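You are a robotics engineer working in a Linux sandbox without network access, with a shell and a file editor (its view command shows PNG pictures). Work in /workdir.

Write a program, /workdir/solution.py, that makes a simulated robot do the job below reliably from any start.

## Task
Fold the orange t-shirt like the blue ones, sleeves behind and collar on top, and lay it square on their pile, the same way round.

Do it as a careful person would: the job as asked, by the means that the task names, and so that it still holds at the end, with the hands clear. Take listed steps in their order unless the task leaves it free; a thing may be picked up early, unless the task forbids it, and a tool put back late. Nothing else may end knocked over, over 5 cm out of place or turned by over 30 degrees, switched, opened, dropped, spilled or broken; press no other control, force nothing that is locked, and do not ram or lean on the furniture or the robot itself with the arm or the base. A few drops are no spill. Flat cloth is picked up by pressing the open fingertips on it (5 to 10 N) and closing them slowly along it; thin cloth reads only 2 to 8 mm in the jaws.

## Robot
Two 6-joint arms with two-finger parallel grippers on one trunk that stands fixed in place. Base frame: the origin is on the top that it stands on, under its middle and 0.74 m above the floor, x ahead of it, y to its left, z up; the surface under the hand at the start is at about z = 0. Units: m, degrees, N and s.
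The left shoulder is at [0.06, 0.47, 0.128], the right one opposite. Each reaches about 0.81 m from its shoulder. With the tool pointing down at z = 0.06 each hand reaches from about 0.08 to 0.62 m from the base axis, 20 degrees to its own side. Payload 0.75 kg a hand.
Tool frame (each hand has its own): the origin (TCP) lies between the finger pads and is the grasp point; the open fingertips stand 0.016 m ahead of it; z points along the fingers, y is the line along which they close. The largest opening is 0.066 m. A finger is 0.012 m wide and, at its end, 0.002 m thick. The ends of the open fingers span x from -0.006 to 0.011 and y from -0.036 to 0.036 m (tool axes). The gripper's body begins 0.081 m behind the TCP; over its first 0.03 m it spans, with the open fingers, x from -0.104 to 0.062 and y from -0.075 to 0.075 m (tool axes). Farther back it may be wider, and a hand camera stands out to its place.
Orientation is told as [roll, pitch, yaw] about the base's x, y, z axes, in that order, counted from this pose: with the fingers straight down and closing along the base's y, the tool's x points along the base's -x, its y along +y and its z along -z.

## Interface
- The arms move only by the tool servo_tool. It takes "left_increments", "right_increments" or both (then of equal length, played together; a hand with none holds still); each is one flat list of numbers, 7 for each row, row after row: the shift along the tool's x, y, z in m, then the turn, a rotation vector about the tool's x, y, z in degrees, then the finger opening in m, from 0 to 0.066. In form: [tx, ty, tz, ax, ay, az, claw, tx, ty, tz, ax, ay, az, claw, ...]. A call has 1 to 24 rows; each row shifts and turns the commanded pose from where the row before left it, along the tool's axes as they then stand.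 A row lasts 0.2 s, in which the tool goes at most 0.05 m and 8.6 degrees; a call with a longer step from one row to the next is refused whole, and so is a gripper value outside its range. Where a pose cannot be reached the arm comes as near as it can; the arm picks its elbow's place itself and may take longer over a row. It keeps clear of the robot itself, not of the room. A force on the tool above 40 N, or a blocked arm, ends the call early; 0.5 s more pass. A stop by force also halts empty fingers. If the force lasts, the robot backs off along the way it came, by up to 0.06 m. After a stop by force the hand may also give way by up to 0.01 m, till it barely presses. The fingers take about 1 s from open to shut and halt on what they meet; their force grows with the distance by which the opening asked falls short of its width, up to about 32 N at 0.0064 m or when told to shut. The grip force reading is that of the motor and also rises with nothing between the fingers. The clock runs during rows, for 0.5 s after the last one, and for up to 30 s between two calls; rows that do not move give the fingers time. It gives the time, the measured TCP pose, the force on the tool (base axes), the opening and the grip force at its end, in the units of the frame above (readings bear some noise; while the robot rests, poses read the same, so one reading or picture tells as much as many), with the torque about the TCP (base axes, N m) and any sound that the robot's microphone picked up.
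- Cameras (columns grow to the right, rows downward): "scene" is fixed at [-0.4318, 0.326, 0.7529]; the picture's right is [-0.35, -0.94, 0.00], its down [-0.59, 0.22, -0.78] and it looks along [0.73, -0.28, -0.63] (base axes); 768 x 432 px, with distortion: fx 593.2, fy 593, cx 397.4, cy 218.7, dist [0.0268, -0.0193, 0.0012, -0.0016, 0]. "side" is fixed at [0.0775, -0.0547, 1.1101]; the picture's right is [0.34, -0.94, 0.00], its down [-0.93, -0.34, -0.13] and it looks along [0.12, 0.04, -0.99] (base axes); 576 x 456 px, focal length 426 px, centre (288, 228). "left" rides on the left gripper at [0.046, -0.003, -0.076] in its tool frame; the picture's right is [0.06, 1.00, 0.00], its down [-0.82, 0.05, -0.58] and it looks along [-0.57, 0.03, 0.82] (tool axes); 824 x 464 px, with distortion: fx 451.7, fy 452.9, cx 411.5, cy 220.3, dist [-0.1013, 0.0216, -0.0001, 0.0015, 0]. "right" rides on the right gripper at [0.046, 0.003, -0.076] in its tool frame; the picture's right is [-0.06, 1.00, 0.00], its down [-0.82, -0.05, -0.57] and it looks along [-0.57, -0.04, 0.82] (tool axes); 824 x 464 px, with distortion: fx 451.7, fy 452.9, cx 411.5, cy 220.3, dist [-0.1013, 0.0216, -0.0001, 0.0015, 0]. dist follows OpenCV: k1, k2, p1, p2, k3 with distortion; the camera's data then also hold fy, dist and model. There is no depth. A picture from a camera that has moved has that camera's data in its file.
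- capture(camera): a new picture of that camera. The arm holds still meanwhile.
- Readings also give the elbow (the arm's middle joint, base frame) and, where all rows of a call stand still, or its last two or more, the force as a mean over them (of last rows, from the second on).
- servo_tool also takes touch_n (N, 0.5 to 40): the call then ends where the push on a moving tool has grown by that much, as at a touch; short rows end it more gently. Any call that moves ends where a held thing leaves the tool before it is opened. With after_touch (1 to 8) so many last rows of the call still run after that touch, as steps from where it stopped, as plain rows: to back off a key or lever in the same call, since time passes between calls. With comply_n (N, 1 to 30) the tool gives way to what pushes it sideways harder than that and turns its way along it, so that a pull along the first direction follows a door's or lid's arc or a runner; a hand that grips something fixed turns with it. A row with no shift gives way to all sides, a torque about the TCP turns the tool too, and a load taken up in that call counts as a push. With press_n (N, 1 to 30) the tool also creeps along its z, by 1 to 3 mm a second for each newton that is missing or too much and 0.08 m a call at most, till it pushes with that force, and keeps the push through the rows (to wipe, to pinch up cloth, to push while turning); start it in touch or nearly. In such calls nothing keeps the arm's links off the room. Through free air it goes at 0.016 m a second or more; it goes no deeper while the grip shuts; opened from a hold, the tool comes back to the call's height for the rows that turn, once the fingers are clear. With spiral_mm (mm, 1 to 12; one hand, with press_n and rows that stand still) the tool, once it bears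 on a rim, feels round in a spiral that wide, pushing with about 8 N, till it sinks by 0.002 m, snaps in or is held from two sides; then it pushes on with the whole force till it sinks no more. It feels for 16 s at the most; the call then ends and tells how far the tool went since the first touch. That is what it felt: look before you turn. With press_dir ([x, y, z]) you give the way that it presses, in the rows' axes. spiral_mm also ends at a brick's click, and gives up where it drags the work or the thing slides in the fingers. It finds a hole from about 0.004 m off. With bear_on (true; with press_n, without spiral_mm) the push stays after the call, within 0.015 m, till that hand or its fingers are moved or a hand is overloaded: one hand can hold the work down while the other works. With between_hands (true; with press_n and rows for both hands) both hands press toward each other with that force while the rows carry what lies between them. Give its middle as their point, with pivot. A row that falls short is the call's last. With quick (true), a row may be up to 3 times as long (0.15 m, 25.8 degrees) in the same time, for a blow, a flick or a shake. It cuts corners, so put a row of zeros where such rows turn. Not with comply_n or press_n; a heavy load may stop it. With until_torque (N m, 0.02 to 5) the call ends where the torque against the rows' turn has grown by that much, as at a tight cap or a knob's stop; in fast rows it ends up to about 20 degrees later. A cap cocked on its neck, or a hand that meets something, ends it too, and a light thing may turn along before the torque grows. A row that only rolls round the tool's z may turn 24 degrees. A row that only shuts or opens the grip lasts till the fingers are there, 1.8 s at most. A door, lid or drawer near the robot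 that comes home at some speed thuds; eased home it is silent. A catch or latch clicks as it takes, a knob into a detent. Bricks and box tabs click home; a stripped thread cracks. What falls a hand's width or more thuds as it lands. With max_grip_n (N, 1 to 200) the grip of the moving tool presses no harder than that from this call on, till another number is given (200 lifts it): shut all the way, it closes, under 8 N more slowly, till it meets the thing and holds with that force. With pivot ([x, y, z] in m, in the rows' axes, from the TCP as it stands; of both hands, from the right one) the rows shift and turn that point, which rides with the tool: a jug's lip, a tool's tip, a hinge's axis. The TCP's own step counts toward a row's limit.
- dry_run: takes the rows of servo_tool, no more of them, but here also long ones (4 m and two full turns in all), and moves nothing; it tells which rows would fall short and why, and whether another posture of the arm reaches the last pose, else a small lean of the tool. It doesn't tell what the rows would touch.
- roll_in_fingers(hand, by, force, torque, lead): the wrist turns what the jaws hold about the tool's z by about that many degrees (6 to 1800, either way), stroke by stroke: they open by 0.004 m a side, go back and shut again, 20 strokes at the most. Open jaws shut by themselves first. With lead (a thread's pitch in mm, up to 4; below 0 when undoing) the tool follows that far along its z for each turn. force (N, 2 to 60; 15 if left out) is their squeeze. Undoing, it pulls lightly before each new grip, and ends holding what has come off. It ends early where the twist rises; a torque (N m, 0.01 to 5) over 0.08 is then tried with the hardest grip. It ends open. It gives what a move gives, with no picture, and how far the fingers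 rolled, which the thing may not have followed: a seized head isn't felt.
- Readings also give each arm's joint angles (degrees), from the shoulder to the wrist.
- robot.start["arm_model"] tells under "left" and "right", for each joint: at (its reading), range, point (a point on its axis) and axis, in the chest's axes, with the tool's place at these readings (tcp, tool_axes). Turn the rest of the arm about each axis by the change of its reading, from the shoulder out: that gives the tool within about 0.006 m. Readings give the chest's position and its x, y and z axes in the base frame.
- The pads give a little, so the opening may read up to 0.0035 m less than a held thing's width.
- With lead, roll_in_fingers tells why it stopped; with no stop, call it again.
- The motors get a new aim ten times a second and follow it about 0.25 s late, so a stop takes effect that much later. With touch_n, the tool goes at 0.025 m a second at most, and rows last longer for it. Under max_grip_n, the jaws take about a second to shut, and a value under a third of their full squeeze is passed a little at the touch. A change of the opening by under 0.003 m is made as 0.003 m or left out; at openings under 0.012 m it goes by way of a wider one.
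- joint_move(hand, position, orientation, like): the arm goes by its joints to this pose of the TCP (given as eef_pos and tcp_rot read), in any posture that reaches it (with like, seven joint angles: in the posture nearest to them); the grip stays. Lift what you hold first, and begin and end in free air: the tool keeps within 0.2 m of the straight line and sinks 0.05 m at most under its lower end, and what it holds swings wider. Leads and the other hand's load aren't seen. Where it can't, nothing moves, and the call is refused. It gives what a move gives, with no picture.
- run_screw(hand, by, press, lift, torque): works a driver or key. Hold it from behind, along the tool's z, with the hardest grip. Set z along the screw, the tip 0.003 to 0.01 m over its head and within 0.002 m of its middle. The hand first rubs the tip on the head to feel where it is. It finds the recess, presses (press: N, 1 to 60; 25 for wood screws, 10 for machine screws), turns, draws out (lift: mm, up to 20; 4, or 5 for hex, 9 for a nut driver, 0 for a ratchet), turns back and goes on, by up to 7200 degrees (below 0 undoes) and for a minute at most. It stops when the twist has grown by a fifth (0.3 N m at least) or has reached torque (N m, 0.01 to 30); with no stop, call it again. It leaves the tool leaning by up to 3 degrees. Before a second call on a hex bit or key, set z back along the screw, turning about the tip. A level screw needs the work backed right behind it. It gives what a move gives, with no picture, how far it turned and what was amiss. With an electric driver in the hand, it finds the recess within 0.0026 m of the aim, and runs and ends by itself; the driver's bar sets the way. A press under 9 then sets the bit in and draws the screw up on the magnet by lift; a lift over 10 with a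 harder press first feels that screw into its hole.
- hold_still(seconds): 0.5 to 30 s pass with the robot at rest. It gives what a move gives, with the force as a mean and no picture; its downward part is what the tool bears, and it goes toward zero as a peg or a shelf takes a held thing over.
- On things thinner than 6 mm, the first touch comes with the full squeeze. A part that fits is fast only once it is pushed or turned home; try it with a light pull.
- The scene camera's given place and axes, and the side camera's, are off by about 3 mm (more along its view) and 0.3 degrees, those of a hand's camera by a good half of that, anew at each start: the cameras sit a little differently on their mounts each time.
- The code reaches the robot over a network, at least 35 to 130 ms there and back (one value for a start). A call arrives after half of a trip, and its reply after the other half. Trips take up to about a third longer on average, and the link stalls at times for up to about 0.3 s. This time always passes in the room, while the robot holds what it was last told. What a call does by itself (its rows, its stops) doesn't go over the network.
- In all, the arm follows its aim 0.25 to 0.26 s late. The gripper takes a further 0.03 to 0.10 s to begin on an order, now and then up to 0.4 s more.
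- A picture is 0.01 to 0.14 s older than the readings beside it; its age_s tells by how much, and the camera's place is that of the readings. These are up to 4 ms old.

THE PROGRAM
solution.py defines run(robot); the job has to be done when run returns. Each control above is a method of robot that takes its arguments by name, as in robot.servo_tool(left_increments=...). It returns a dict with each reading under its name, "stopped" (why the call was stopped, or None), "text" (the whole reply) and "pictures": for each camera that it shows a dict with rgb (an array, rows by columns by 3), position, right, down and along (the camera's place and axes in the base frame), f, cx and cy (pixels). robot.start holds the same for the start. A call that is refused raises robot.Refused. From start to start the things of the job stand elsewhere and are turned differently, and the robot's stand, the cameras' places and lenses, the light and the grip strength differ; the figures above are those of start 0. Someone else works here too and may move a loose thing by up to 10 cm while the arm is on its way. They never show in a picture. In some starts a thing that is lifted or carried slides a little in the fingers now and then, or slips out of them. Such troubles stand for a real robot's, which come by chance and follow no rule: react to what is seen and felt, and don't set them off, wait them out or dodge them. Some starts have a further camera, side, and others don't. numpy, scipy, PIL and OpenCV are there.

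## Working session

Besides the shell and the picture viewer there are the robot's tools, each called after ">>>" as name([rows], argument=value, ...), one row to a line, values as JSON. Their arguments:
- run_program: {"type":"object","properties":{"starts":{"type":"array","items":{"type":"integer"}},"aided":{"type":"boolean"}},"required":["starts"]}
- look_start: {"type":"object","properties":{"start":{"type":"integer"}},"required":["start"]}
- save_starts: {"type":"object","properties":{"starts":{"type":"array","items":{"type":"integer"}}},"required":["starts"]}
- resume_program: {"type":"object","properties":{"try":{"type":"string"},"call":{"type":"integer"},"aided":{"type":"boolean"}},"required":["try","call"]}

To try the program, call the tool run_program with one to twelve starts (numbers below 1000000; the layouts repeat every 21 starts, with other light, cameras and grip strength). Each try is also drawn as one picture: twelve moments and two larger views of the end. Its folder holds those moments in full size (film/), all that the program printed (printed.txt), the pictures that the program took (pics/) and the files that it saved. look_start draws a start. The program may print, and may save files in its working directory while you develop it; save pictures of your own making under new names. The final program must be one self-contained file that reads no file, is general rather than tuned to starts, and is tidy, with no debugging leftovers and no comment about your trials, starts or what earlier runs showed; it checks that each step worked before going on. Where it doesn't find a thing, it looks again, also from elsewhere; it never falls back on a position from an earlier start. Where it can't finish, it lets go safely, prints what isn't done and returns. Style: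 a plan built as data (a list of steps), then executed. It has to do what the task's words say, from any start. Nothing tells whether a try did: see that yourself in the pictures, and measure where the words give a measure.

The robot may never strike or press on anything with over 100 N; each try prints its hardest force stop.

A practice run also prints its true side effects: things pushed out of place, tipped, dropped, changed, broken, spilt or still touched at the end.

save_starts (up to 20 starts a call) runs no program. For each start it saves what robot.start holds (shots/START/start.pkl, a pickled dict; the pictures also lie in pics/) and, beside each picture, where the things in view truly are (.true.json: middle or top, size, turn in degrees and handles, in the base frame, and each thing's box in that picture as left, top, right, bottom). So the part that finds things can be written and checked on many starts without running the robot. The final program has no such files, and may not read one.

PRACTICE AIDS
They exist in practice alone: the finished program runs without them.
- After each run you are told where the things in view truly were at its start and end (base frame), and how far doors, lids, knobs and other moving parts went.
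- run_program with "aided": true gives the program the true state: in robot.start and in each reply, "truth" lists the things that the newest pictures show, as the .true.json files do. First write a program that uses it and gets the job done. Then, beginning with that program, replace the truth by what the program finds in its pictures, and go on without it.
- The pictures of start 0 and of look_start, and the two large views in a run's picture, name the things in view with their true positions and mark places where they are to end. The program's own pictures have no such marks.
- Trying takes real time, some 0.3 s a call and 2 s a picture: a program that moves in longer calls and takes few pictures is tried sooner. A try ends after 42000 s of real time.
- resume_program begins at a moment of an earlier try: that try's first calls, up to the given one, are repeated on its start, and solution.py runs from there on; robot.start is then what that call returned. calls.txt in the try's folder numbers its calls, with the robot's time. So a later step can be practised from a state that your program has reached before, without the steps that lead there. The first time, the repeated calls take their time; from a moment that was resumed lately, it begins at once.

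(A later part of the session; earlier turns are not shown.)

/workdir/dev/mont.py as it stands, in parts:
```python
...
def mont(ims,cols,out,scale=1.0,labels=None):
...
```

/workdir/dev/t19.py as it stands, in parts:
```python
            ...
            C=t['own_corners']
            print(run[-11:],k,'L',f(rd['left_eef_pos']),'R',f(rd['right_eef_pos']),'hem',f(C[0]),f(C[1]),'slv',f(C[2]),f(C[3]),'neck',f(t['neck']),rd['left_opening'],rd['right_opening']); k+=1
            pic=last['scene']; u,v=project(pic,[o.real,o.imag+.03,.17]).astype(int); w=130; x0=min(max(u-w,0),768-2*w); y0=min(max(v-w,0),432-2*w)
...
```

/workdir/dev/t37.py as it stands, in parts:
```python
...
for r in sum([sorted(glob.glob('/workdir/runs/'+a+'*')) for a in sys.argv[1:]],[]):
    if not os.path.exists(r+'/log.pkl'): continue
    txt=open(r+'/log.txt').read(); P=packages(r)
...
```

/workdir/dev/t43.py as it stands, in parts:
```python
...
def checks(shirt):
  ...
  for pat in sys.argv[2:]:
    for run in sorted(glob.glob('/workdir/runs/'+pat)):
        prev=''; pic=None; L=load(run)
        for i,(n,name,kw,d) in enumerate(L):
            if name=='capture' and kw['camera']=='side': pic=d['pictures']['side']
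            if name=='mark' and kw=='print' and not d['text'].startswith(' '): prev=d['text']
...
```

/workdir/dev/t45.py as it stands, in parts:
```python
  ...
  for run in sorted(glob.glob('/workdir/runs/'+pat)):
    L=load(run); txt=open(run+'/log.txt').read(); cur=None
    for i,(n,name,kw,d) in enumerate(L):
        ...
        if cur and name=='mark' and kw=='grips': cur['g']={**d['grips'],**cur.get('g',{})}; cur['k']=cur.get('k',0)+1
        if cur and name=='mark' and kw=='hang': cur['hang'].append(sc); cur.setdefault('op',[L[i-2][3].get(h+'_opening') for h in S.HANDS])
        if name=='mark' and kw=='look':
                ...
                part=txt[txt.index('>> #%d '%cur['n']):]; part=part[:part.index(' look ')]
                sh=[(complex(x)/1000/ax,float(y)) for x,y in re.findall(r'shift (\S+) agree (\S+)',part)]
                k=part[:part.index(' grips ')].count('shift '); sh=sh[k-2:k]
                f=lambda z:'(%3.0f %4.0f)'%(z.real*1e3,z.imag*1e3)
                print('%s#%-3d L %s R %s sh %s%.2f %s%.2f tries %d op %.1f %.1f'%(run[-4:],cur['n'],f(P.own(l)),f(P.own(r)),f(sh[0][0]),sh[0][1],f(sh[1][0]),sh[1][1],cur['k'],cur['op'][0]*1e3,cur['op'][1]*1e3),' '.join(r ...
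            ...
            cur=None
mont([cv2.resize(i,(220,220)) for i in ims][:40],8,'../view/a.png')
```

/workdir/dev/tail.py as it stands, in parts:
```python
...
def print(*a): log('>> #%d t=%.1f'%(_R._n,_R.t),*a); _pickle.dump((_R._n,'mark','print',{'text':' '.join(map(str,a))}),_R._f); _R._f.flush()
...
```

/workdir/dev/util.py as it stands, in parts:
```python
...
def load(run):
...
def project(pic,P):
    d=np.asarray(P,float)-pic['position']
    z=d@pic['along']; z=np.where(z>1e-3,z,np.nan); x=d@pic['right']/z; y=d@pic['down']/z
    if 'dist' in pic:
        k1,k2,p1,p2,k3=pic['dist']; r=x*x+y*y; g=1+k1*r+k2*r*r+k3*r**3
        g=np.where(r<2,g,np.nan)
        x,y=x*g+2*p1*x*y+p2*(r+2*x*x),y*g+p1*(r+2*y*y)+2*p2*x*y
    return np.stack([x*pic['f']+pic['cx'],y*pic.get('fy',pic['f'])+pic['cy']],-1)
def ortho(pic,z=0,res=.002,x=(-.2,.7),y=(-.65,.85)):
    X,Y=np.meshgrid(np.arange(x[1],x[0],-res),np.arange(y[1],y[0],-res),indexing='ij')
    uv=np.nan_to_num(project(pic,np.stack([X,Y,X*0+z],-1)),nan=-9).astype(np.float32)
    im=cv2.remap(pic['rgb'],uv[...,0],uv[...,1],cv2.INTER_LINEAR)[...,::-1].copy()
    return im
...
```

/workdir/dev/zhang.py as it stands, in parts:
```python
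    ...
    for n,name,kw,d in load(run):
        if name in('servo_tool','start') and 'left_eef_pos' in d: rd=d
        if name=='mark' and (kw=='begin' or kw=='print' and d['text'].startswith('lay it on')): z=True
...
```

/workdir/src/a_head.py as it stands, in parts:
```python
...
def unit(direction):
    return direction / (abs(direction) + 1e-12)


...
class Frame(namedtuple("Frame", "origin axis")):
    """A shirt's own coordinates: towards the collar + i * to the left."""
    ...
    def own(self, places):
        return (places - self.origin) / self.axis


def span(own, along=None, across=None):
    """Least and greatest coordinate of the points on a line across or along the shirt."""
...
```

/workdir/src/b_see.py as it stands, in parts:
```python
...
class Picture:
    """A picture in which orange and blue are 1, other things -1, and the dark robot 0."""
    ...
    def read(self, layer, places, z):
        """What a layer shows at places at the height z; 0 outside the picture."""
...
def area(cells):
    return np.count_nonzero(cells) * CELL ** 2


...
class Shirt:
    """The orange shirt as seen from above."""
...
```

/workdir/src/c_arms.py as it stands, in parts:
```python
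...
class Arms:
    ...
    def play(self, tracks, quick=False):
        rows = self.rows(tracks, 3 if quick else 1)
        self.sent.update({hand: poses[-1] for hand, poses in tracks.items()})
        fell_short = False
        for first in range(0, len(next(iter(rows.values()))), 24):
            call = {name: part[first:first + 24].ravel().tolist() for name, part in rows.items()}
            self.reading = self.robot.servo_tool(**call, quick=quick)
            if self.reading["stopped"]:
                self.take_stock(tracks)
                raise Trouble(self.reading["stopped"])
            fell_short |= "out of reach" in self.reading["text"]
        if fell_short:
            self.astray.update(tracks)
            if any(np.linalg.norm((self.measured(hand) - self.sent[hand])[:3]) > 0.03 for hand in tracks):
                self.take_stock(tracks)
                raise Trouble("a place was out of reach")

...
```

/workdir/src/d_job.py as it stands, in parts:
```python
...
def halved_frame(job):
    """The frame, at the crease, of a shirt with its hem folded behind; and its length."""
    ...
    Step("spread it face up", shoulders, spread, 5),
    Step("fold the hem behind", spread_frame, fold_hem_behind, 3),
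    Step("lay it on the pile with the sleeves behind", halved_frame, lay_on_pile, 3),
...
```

View /workdir/view/b.png

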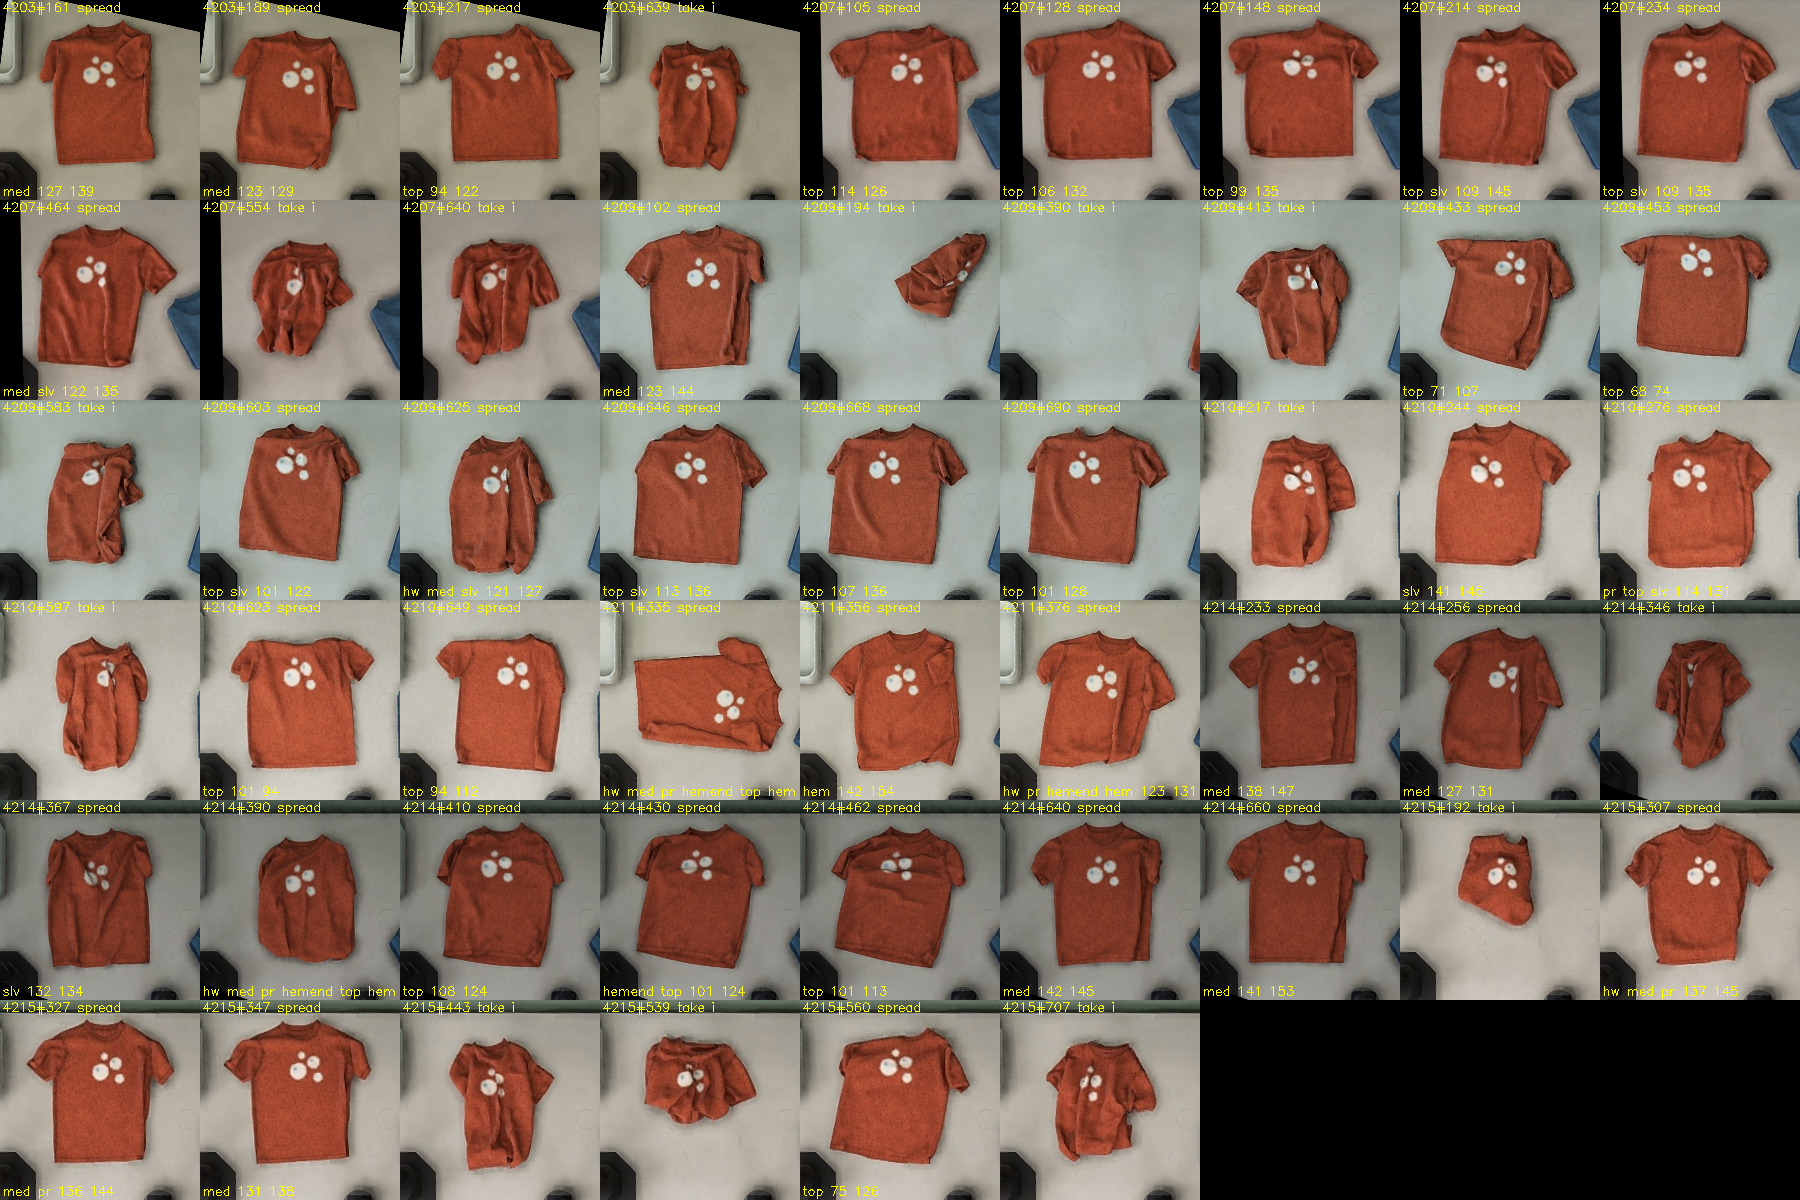

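View /workdir/view/a.png

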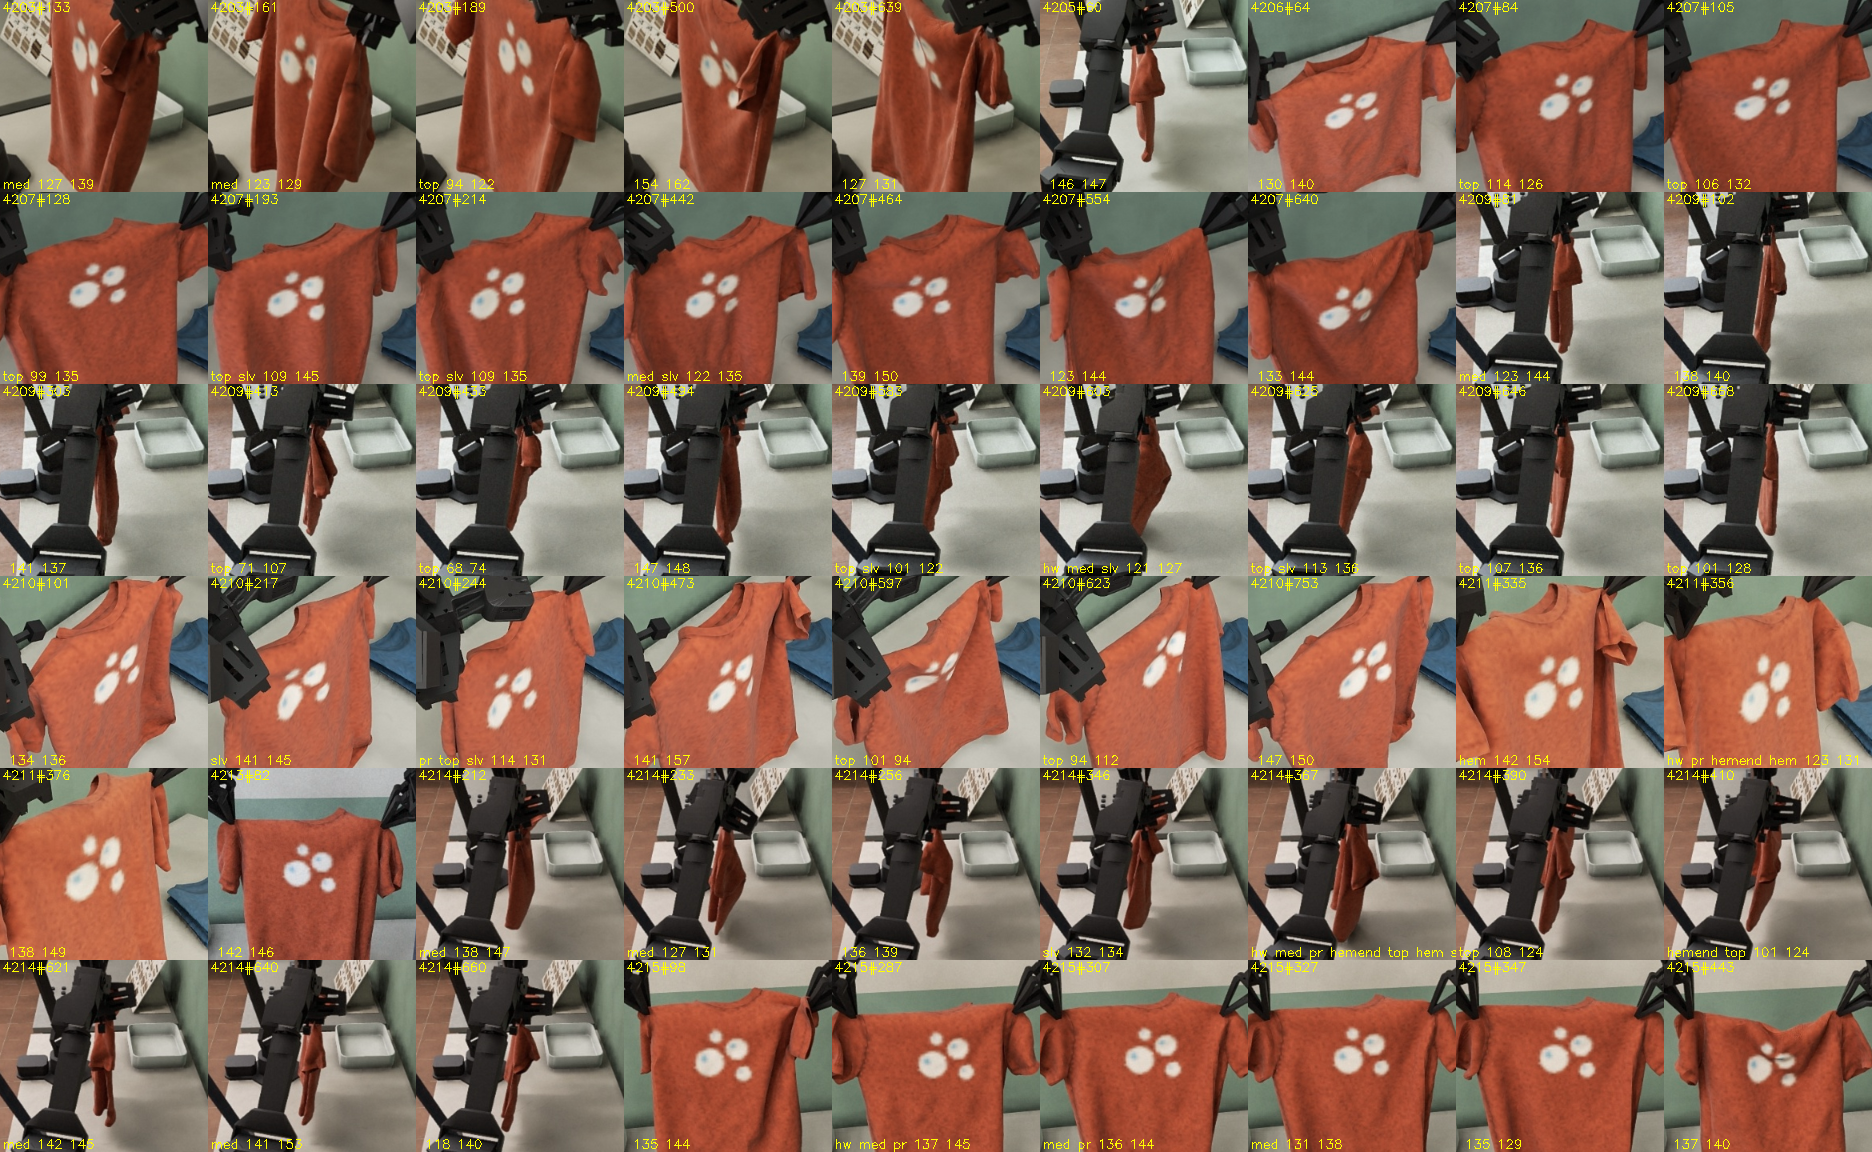

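```bash
cd /workdir/dev; cat > t46.py <<'E'
"""each H: spread state and halved state"""
from t43 import *
import re, types
ims=[]
for pat in sys.argv[1:]:
  for run in sorted(glob.glob('/workdir/runs/'+pat)):
    if not os.path.exists(run+'/log.pkl'): continue
    L=load(run); cur=None; txt=open(run+'/log.txt').read()
    for i,(n,name,kw,d) in enumerate(L):
        if name=='capture' and kw['camera']=='side': sd=d['pictures']['side']
        if name=='capture' and kw['camera']=='scene': sc=d['pictures']['scene']
        if name=='mark' and kw=='print' and not d['text'].startswith(' '):
            cur=dict(n=n,side=sd,before=last,hang=[]) if d['text'].startswith('fold the hem') else None
        if cur and name=='mark' and kw=='grips': cur['g']={**d['grips'],**cur.get('g',{})}; cur['k']=cur.get('k',0)+1
        if cur and name=='mark' and kw=='hang': cur['hang'].append(sc); cur.setdefault('op',[L[i-2][3].get(h+'_opening') for h in S.HANDS])
        if name=='mark' and kw=='look':
            last=d
            if cur and 'g' in cur and d['seen'].shape==S.CELLS:
                a=S.Shirt(cur['before']['seen']/100.); b=S.Shirt(d['seen']/100.)
                job=types.SimpleNamespace(shirt=b,left_at={'crease':0}); hf=S.halved_frame(job)
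                s=''
                if hf:
                    fr=hf[0]; own=fr.own(b.places); s='len %3.0f %3.0f print %3.0f %3.0f sides %s'%(S.span(own,across=.055)[1]*1e3,S.span(own,across=-.055)[1]*1e3,fr.own(b.print).real*1e3,fr.own(b.print).imag*1e3,np.round(S.span(own,along=.025)*1e3))
                g=cur['g']; l,r=g['left'][0],g['right'][0]; ax=-1j*S.unit(l-r); P=S.Frame(a.white.mean(),ax)
                f=lambda z:'(%3.0f %4.0f)'%(z.real*1e3,z.imag*1e3)
                part=txt[txt.index('>> #%d '%cur['n']):]; part=part[:part.index(' look ')]
                sh=[(complex(x)/1000/ax,float(y)) for x,y in re.findall(r'shift (\S+) agree (\S+)',part)]
                lab='%s:%s#%d'%(run.split('/')[-1][1:3],run[-4:],cur['n'])
                print('%-12s %-14s L %s R %s sh %s %s op %s ->'%(lab,checks(a),f(P.own(l)),f(P.own(r)),f(sh[0][0]),f(sh[1][0]),np.round(np.array(cur.get('op',[0,0]))*1e3,1)),s)
                im=ortho(cur['side'],0,.0027,(.04,.58),(-.09,.45))[:200,:200].copy(); cv2.putText(im,lab,(2,11),0,.42,(0,255,255),1)
                for p in(l,r): cv2.circle(im,(int((.45-p.imag)/.0027),int((.58-p.real)/.0027)),3,(0,255,255),1)
                ims+=[im,ortho(sd,0,.0022,(.08,.52),(-.06,.38))[:200,:200].copy()]
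            cur=None
mont([cv2.resize(i,(200,200)) for i in ims][:70],10,'../view/a.png')
E
sed -i 's/^import re, types/import re, types, os/' t46.py; python3 t46.py '073*' '072*' | cut -c1-170
```

```text
73:4203#528   154 162       L (-72  133) R (-72 -143) sh ( -0  -12) ( -0   -4) op [2.9 1.9] -> len 234 233 print  82  12 sides [-162.  158.]
73:4203#667   127 131       L (-72  139) R (-72 -140) sh ( -0  -10) ( -2   -4) op [4.1 4.3] -> len 235 230 print  83   6 sides [-155.  164.]
73:4205#81    146 147       L (-72  133) R (-72 -139) sh ( -0    6) ( -2   -2) op [2.7 2.4] -> len 227 229 print  75   7 sides [-165.  161.]
73:4206#85    130 140       L (-72  136) R (-72 -146) sh ( -0    4) ( -8    2) op [3.1 3.1] -> len 236 238 print  79   6 sides [-160.  161.]
73:4207#483   139 150       L (-72  129) R (-72 -147) sh ( -0    2) (-12   16) op [3.5 3. ] -> len 222 229 print  69   8 sides [-164.  163.]
73:4207#574   123 144       L (-72  130) R (-72 -145) sh ( -6   -0) ( -3   16) op [3.2 2.5] -> len 218 223 print  67   3 sides [-160.  166.]
73:4207#659   133 144       L (-72  137) R (-72 -139) sh ( -4    4) (-13   15) op [3.  3.5] -> len 220 220 print  68  17 sides [-144.  167.]
73:4209#122   138 140       L (-72  141) R (-72 -140) sh ( -2    2) (  2   -2) op [3.1 4.4] -> len 229 232 print  74   3 sides [-154.  163.]
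73:4209#324   141 137       L (-72  134) R (-72 -134) sh ( -3   -6) ( -2   -4) op [2.4 2.4] -> len 243 247 print  90  15 sides [-168.  161.]
73:4209#516   147 148       L (-73  127) R (-73 -142) sh ( -2   -4) (  2   -2) op [2.  3.7] -> len 241 242 print  90  10 sides [-166.  158.]
73:4210#129   134 136       L (-72  131) R (-72 -129) sh ( -1    8) (  0    0) op [3.5 2.5] -> len 222 226 print  74   5 sides [-162.  154.]
73:4210#502   141 157       L (-72  128) R (-72 -144) sh (  0   10) (  0    2) op [4. 3.] -> len 229 236 print  74   2 sides [-157.  151.]
73:4210#780   147 150       L (-72  125) R (-72 -139) sh ( -0    6) (  0    0) op [3.5 2. ] -> len 223 222 print  67   9 sides [-165.  157.]
73:4211#396   138 149       L (-72  129) R (-72 -148) sh ( -4   -4) ( -2    2) op [4.1 3.2] -> len 225 229 print  75  10 sides [-166.  157.]
73:4213#103   142 146       L (-72  132) R (-72 -134) sh ( -0    4) ( -6    2) op [2.6 1.8] -> len 221 221 print  66   4 sides [-159.  159.]
73:4214#277   136 139       L (-72  144) R (-72 -137) sh (  0    2) ( -0   -4) op [3.6 3.1] -> len 215 213 print  72  10 sides [-156.  164.]
73:4214#680   118 140       L (-72  134) R (-72 -142) sh ( -2    2) ( -0   -6) op [4.8 1.9] -> len 232 221 print  76  10 sides [-159.  163.]
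73:4215#119   135 144       L (-73  124) R (-73 -152) sh ( -2    2) ( -0   -4) op [2.5 3.1] -> len 221 213 print  78   9 sides [-167.  141.]
73:4215#368   135 129       L (-72  142) R (-72 -138) sh ( -2    4) ( -2   -2) op [3.4 1.9] -> len 232 225 print  76   3 sides [-150.  167.]
73:4215#464   137 140       L (-72  140) R (-72 -140) sh (  2    2) ( -2   -4) op [3.1 4.3] -> len 223 225 print  67   7 sides [-174.  173.]
73:4215#627   135 146       L (-72  131) R (-72 -144) sh ( -2    0) ( -0   -4) op [3.7 4. ] -> len 220 219 print  78   9 sides [-154.  155.]
73:4215#727   123 131       L (-72  122) R (-72 -146) sh ( -4    2) ( -0   -4) op [4.  2.5] -> len 219 218 print  84   5 sides [-151.  153.]
73:4216#85    124 133       L (-72  135) R (-72 -148) sh ( -4   -2) (  1   -8) op [2.9 4. ] -> len 226 233 print  75   5 sides [-164.  165.]
73:4217#144   128 135       L (-72  118) R (-72 -158) sh ( -2   -2) (  0    4) op [3.  4.6] -> len 227 232 print  80  13 sides [-168.  156.]
72:2100#547   147 145       L (-72  122) R (-72 -148) sh ( -2   -6) (  0   -4) op [2.5 3.1] -> len 233 229 print  73  18 sides [-169.  157.]
72:2101#119   145 149       L (-72  141) R (-72 -142) sh (  2   -6) ( -1  -12) op [4.7 3.2] -> len 235 230 print  76   9 sides [-164.  161.]
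72:2101#413   134 148       L (-72  127) R (-72 -131) sh (  0   -6) (  0  -10) op [3.2 2.5] -> len 226 233 print  81  14 sides [-160.  154.]
72:2101#504   138 147       L (-72  141) R (-72 -135) sh ( -0   -4) ( -0  -10) op [4.  2.9] -> len 242 237 print  80   8 sides [-158.  161.]
72:2102#170   143 147       L (-73  129) R (-73 -152) sh (-11  -15) ( -1  -10) op [4.  1.9] -> len 227 231 print  79   9 sides [-160.  160.]
72:2104#130   153 143       L (-72  124) R (-72 -148) sh (  0   -6) (  0    0) op [4.7 4.3] -> len 221 219 print  70  11 sides [-160.  161.]
72:2105#103   134 142       L (-71  117) R (-71 -142) sh ( -0    4) ( -4   -0) op [2.8 3.4] -> len 217 221 print  71  14 sides [-167.  155.]
72:2105#188   130 122       L (-71  145) R (-71 -134) sh (  0    4) (  0    0) op [3.5 2.3] -> 
72:2105#316   133 137       L (-72  139) R (-72 -130) sh (  0    6) ( -4   -2) op [3.2 1.9] -> len 216 210 print  78   1 sides [-161.  157.]
72:2105#457   144 153       L (-73  125) R (-73 -148) sh (  0    6) (  2   -0) op [3.2 3.5] -> len 225 223 print  71   4 sides [-167.  164.]
72:2108#129   145 138       L (-72  134) R (-72 -143) sh ( -2    4) (  0   -8) op [4.6 3.1] -> len 241 235 print  82   8 sides [-167.  160.]
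72:2111#322   146 146       L (-72  128) R (-72 -148) sh ( -4    4) ( -2    0) op [3.8 3. ] -> len 224 223 print  77   9 sides [-171.  160.]
72:2112#209   140 133       L (-72  122) R (-72 -140) sh (  0   -6) (  0   -8) op [4. 3.] -> len 215 220 print  73  14 sides [-166.  159.]
72:2112#468   147 154       L (-72  125) R (-72 -153) sh (  2   -4) (  0   -8) op [2.5 2. ] -> len 229 239 print  74  17 sides [-166.  143.]
72:2112#555   130 136       L (-72  141) R (-72 -140) sh (  2   -2) ( -0   -6) op [2. 2.] -> len 211 226 print  77   2 sides [-151.  165.]
72:2118#195   144 153       L (-72  123) R (-72 -151) sh ( -2    4) (  4    2) op [3.5 3.2] -> len 218 218 print  70  12 sides [-168.  156.]
72:2119#131   154 146       L (-71  126) R (-71 -146) sh ( -4   -0) ( -2   -0) op [3.6 4.6] -> len 233 236 print  74   7 sides [-166.  160.]
72:2120#199   153 138       L (-72  138) R (-72 -130) sh (  0    6) ( -0   -4) op [2.7 2.5] -> len 232 220 print  74   6 sides [-155.  161.]
```

View /workdir/view/a.png

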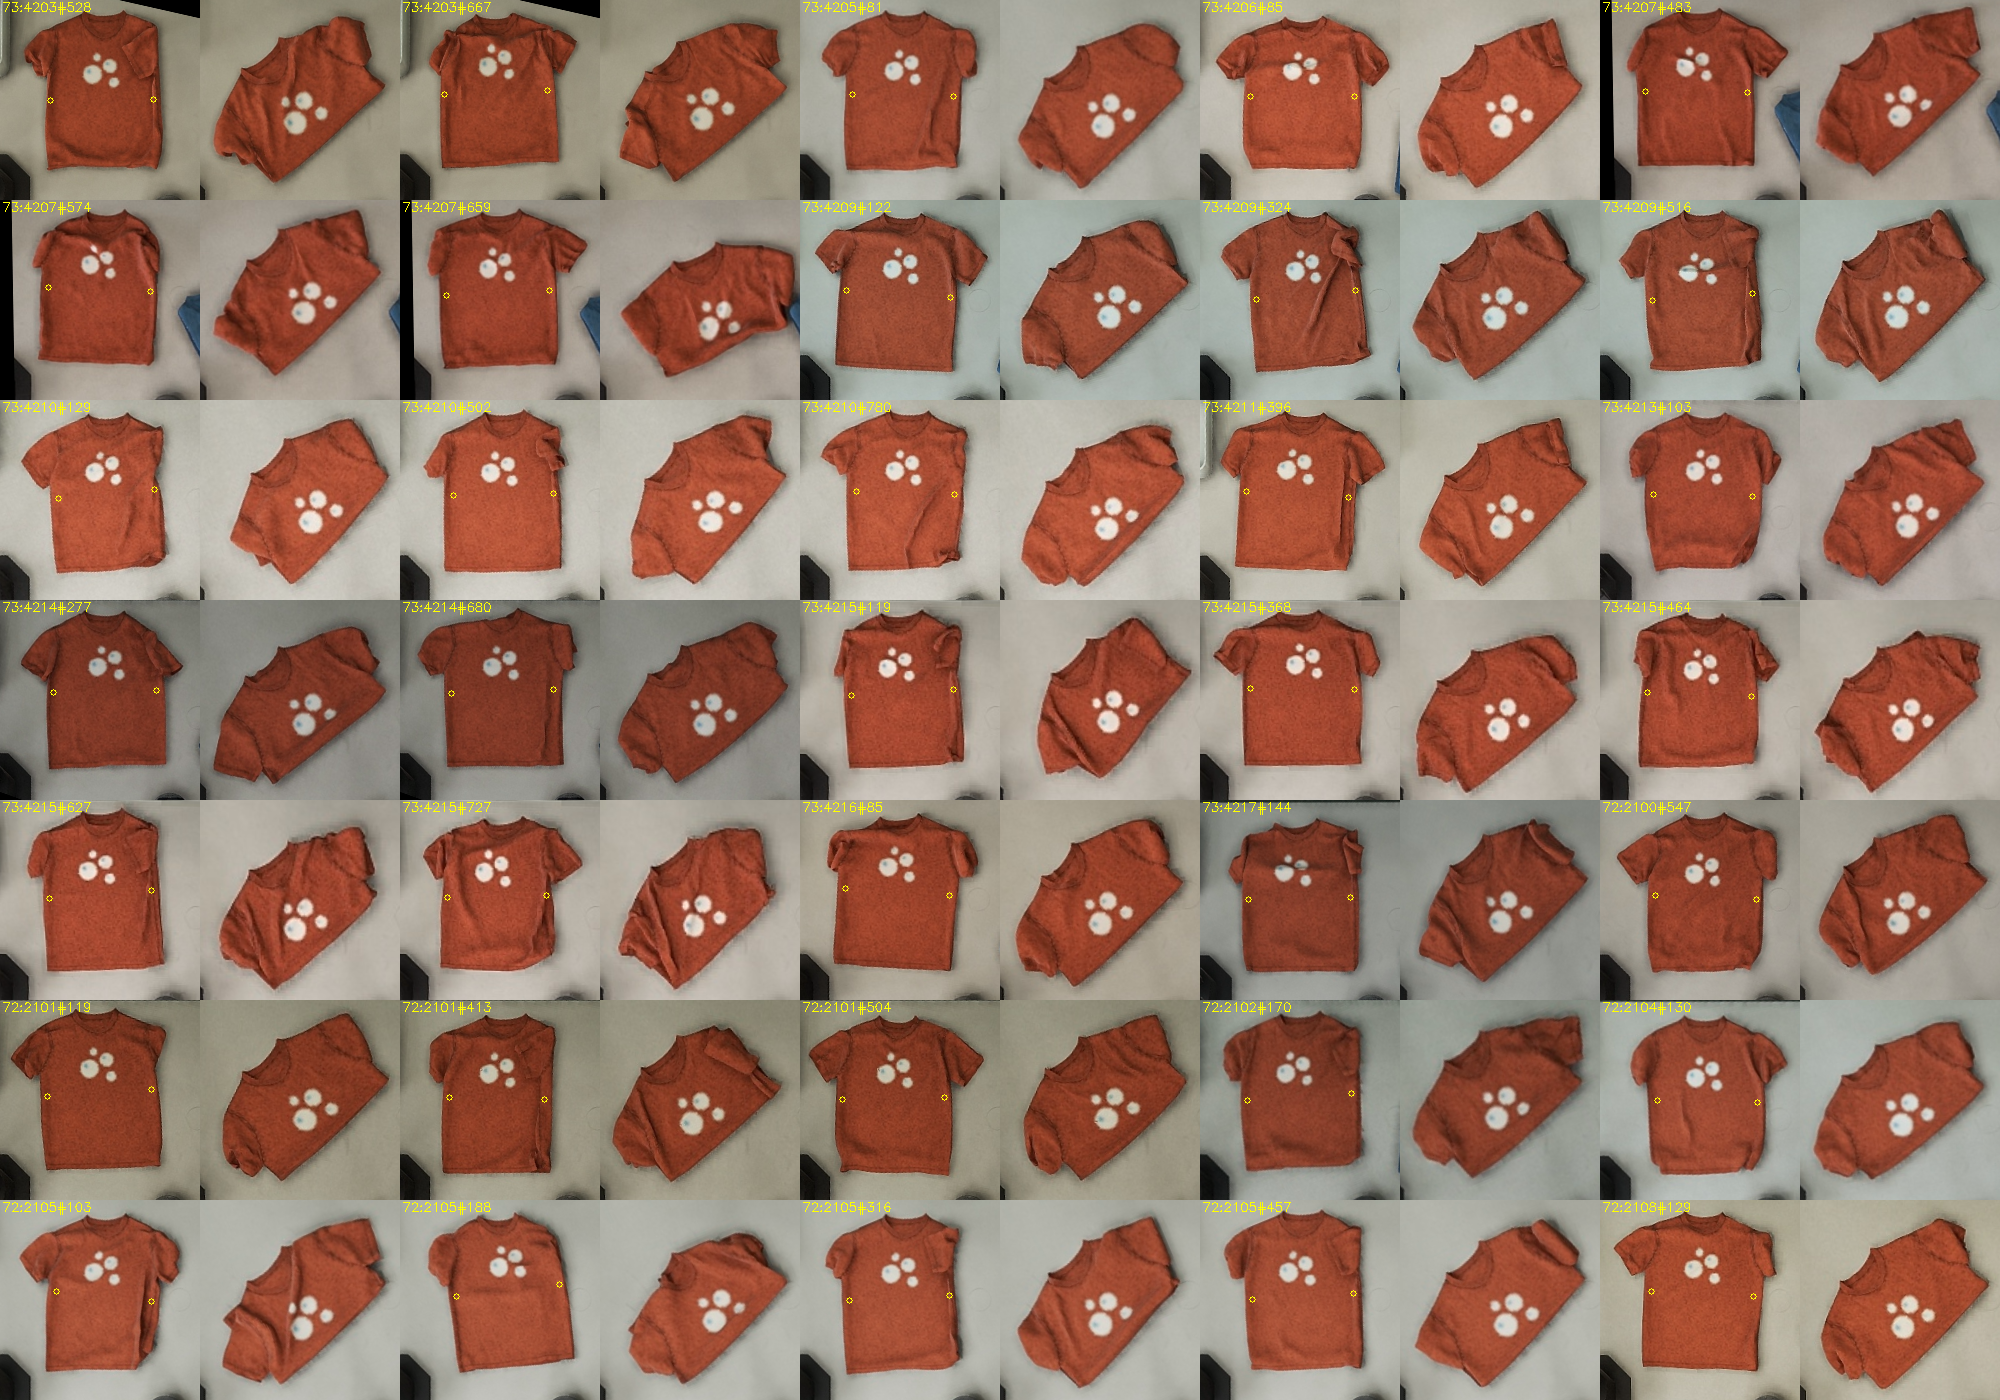

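```bash
cd /workdir/dev; cat > t47.py <<'E'
"""each H: hang pictures + hold lengths"""
from t43 import *
import re, types, os
ims=[]
for pat in sys.argv[1:]:
  for run in sorted(glob.glob('/workdir/runs/'+pat)):
    if not os.path.exists(run+'/log.pkl'): continue
    L=load(run); cur=None; txt=open(run+'/log.txt').read()
    for i,(n,name,kw,d) in enumerate(L):
        if name=='capture' and kw['camera']=='side': sd=d['pictures']['side']
        if name=='capture' and kw['camera']=='scene': sc=d['pictures']['scene']
        if name=='mark' and kw=='print' and not d['text'].startswith(' '):
            cur=dict(n=n,side=sd,before=last,hang=[],D=[]) if d['text'].startswith('fold the hem') else None
        if cur and name=='mark' and kw=='grips':
            cur['g']={**d['grips'],**cur.get('g',{})}; r=[x[3] for x in L[:i] if x[1]=='servo_tool'][-1]; cur['D0']=np.linalg.norm(np.subtract(r['left_eef_pos'],r['right_eef_pos']))
        if cur and name=='mark' and kw=='hang':
            cur['hang'].append(sc); r=L[i-2][3]; cur['D'].append(np.linalg.norm(np.subtract(r['left_eef_pos'],r['right_eef_pos'])))
        if name=='mark' and kw=='look':
            last=d
            if cur and 'g' in cur and len(cur['hang'])==2:
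                lab='%s:%s#%d'%(run.split('/')[-1][1:3],run[-4:],cur['n']); g=cur['g']
                b=S.Shirt(d['seen']/100.); hf=S.halved_frame(types.SimpleNamespace(shirt=b,left_at={'crease':0})); rough=0
                if hf:
                    pic=S.Picture(sd); st=np.arange(-.25,.25,.002); own=st[:,None]+1j*st
                    sh=pic.read(pic.shade,hf[0](own),.008); og=pic.read(pic.orange,hf[0](own),.008)
                    m=S.ndimage.binary_erosion(og>.9,iterations=4)&(own.real>.02)&(own.real<.15)&(own.imag>.03)&(own.imag<.12)
                    rough=np.percentile(S.ndimage.gaussian_gradient_magnitude(sh,1.2)[m],90)
                    o=hf[0].own(b.places); wide=[S.span(o,along=a)[1] for a in (.12,.15,.17,.19)]
                print('%-12s grips %3.0f pressed %3.0f hang %3.0f end %3.0f rough %.3f area %.4f'%(lab,abs(g['left'][0]-g['right'][0])*1e3,cur['D0']*1e3,cur['D'][0]*1e3,cur['D'][1]*1e3,rough,S.area(b.mask)),np.round(np.array(wide)*1e3))
                h=cur['hang'][0]; uv=project(h,[.41,.27,.15]).astype(int); pad=cv2.copyMakeBorder(h['rgb'],200,200,200,200,0); w=115; uv=np.clip(uv,0,[767,431])
                im=cv2.resize(pad[uv[1]+200-w:uv[1]+200+w,uv[0]+200-w:uv[0]+200+w,::-1].copy(),(200,200)); cv2.putText(im,lab,(2,11),0,.42,(0,255,255),1)
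                ims+=[im,ortho(sd,0,.0022,(.08,.52),(-.06,.38))[:200,:200].copy()]
            cur=None
mont([cv2.resize(i,(200,200)) for i in ims][:70],10,'../view/a.png')
E
python3 t47.py '073*' '072*' | cut -c1-170
```

```text
73:4203#528  grips 276 pressed 259 hang 282 end 288 rough 0.056 area 0.0792 [192. 203. 191. 168.]
73:4203#667  grips 278 pressed 264 hang 285 end 290 rough 0.032 area 0.0779 [219. 195. 166. 153.]
73:4205#81   grips 272 pressed 268 hang 292 end 295 rough 0.021 area 0.0759 [198. 191. 187. 146.]
73:4206#85   grips 282 pressed 275 hang 299 end 301 rough 0.018 area 0.0775 [206. 198. 187. 168.]
73:4207#483  grips 276 pressed 253 hang 273 end 274 rough 0.027 area 0.0779 [197. 198. 173. 145.]
73:4207#574  grips 274 pressed 249 hang 273 end 274 rough 0.033 area 0.0731 [185. 193. 192. 143.]
73:4207#659  grips 276 pressed 260 hang 287 end 301 rough 0.039 area 0.0706 [191. 196. 198. 155.]
73:4209#122  grips 281 pressed 276 hang 293 end 305 rough 0.020 area 0.0765 [227. 208. 192. 173.]
73:4209#324  grips 268 pressed 256 hang 285 end 294 rough 0.034 area 0.0792 [193. 195. 191. 181.]
73:4209#516  grips 269 pressed 258 hang 284 end 292 rough 0.061 area 0.0809 [206. 202. 196. 174.]
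73:4210#129  grips 260 pressed 260 hang 281 end 282 rough 0.024 area 0.0712 [172. 176. 175. 135.]
73:4210#502  grips 272 pressed 269 hang 285 end 288 rough 0.018 area 0.0764 [221. 188. 169. 138.]
73:4210#780  grips 264 pressed 261 hang 281 end 281 rough 0.020 area 0.0751 [211. 203. 177. 127.]
73:4211#396  grips 276 pressed 259 hang 284 end 293 rough 0.043 area 0.0764 [190. 192. 187. 148.]
73:4213#103  grips 266 pressed 258 hang 284 end 286 rough 0.025 area 0.0745 [201. 192. 175. 124.]
73:4214#277  grips 280 pressed 281 hang 295 end 303 rough 0.027 area 0.0768 [236. 201. 179. 152.]
73:4214#680  grips 276 pressed 276 hang 291 end 299 rough 0.022 area 0.0767 [206. 203. 197. 167.]
73:4215#119  grips 277 pressed 276 hang 289 end 291 rough 0.081 area 0.0701 [197. 176. 156. 131.]
73:4215#368  grips 280 pressed 278 hang 293 end 293 rough 0.026 area 0.0770 [213. 193. 176. 153.]
73:4215#464  grips 280 pressed 274 hang 293 end 295 rough 0.028 area 0.0747 [196. 185. 174. 169.]
73:4215#627  grips 275 pressed 264 hang 277 end 279 rough 0.072 area 0.0735 [187. 182. 169. 140.]
73:4215#727  grips 268 pressed 266 hang 287 end 290 rough 0.084 area 0.0720 [168. 184. 160. 121.]
73:4216#85   grips 283 pressed 282 hang 306 end 310 rough 0.024 area 0.0783 [210. 200. 183. 164.]
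73:4217#144  grips 276 pressed 263 hang 290 end 293 rough 0.050 area 0.0751 [200. 208. 184. 142.]
72:2100#547  grips 270 pressed 256 hang 287 end 294 rough 0.067 area 0.0762 [188. 189. 178. 146.]
72:2101#119  grips 283 pressed 281 hang 301 end 311 rough 0.019 area 0.0785 [216. 201. 182. 165.]
72:2101#413  grips 258 pressed 255 hang 283 end 289 rough 0.070 area 0.0726 [198. 195. 182. 150.]
72:2101#504  grips 276 pressed 272 hang 292 end 301 rough 0.023 area 0.0785 [213. 198. 185. 170.]
72:2102#170  grips 281 pressed 269 hang 295 end 304 rough 0.024 area 0.0806 [204. 198. 192. 163.]
72:2104#130  grips 272 pressed 254 hang 280 end 285 rough 0.017 area 0.0762 [220. 207. 180. 145.]
72:2105#103  grips 259 pressed 253 hang 277 end 281 rough 0.092 area 0.0761 [219. 178. 150. 151.]
72:2105#188  grips 279 pressed 273 hang 296 end 302 rough 0.000 area 0.0669 [219. 178. 150. 151.]
72:2105#316  grips 269 pressed 267 hang 294 end 297 rough 0.047 area 0.0740 [182. 178. 170. 160.]
72:2105#457  grips 273 pressed 268 hang 294 end 299 rough 0.016 area 0.0768 [188. 192. 196. 177.]
72:2108#129  grips 276 pressed 278 hang 288 end 305 rough 0.019 area 0.0800 [200. 194. 184. 169.]
72:2111#322  grips 276 pressed 271 hang 300 end 305 rough 0.066 area 0.0770 [191. 193. 191. 161.]
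72:2112#209  grips 262 pressed 258 hang 269 end 274 rough 0.021 area 0.0734 [201. 192. 172. 140.]
72:2112#468  grips 278 pressed 273 hang 294 end 300 rough 0.080 area 0.0750 [181. 186. 183. 149.]
72:2112#555  grips 280 pressed 271 hang 296 end 301 rough 0.031 area 0.0725 [194. 188. 177. 134.]
72:2118#195  grips 274 pressed 267 hang 293 end 297 rough 0.066 area 0.0718 [200. 190. 177. 146.]
72:2119#131  grips 273 pressed 266 hang 288 end 293 rough 0.015 area 0.0806 [216. 209. 192. 167.]
72:2120#199  grips 268 pressed 271 hang 296 end 300 rough 0.018 area 0.0759 [197. 198. 192. 170.]
```

>>> look_start(start=6300)

```text
time: 0.0
left_eef_pos: [0.3336, 0.3518, 0.2774]
left_tcp_rot: [0.4, 1.0, -0.1]
left_wrist_force: [1.1, -0.3, -0.5]
left_wrist_torque: [-0.03, -0.01, 0.0]
left_opening: 0.066
left_gripper_force: 0.1
left_joint angles: [23.3, -10.3, 0.0, 92.0, 0.1, 99.4, 23.2]
left_elbow: [0.0648, 0.4679, 0.4341]
right_eef_pos: [0.3947, -0.4696, 0.202]
right_tcp_rot: [-0.1, 1.1, 0.4]
right_wrist_force: [-0.1, -0.2, -0.2]
right_wrist_torque: [0.05, -0.01, 0.01]
right_opening: 0.066
right_gripper_force: 0.2
right_joint angles: [0.1, -3.7, 0.0, 99.3, -0.1, 85.6, -0.3]
right_elbow: [0.1, -0.4701, 0.4309]
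chest position: [0.0, 0.0001, 0.1279]
chest axes: [[1.0, 0.0, 0.0], [0.0, 1.0, 0.0], [0.0, 0.0, 1.0]]
pictures: runs/074_start6300/pics/000_scene.png, runs/074_start6300/pics/000_right.png, runs/074_start6300/pics/000_left.png, runs/074_start6300/pics/000_side.png
```

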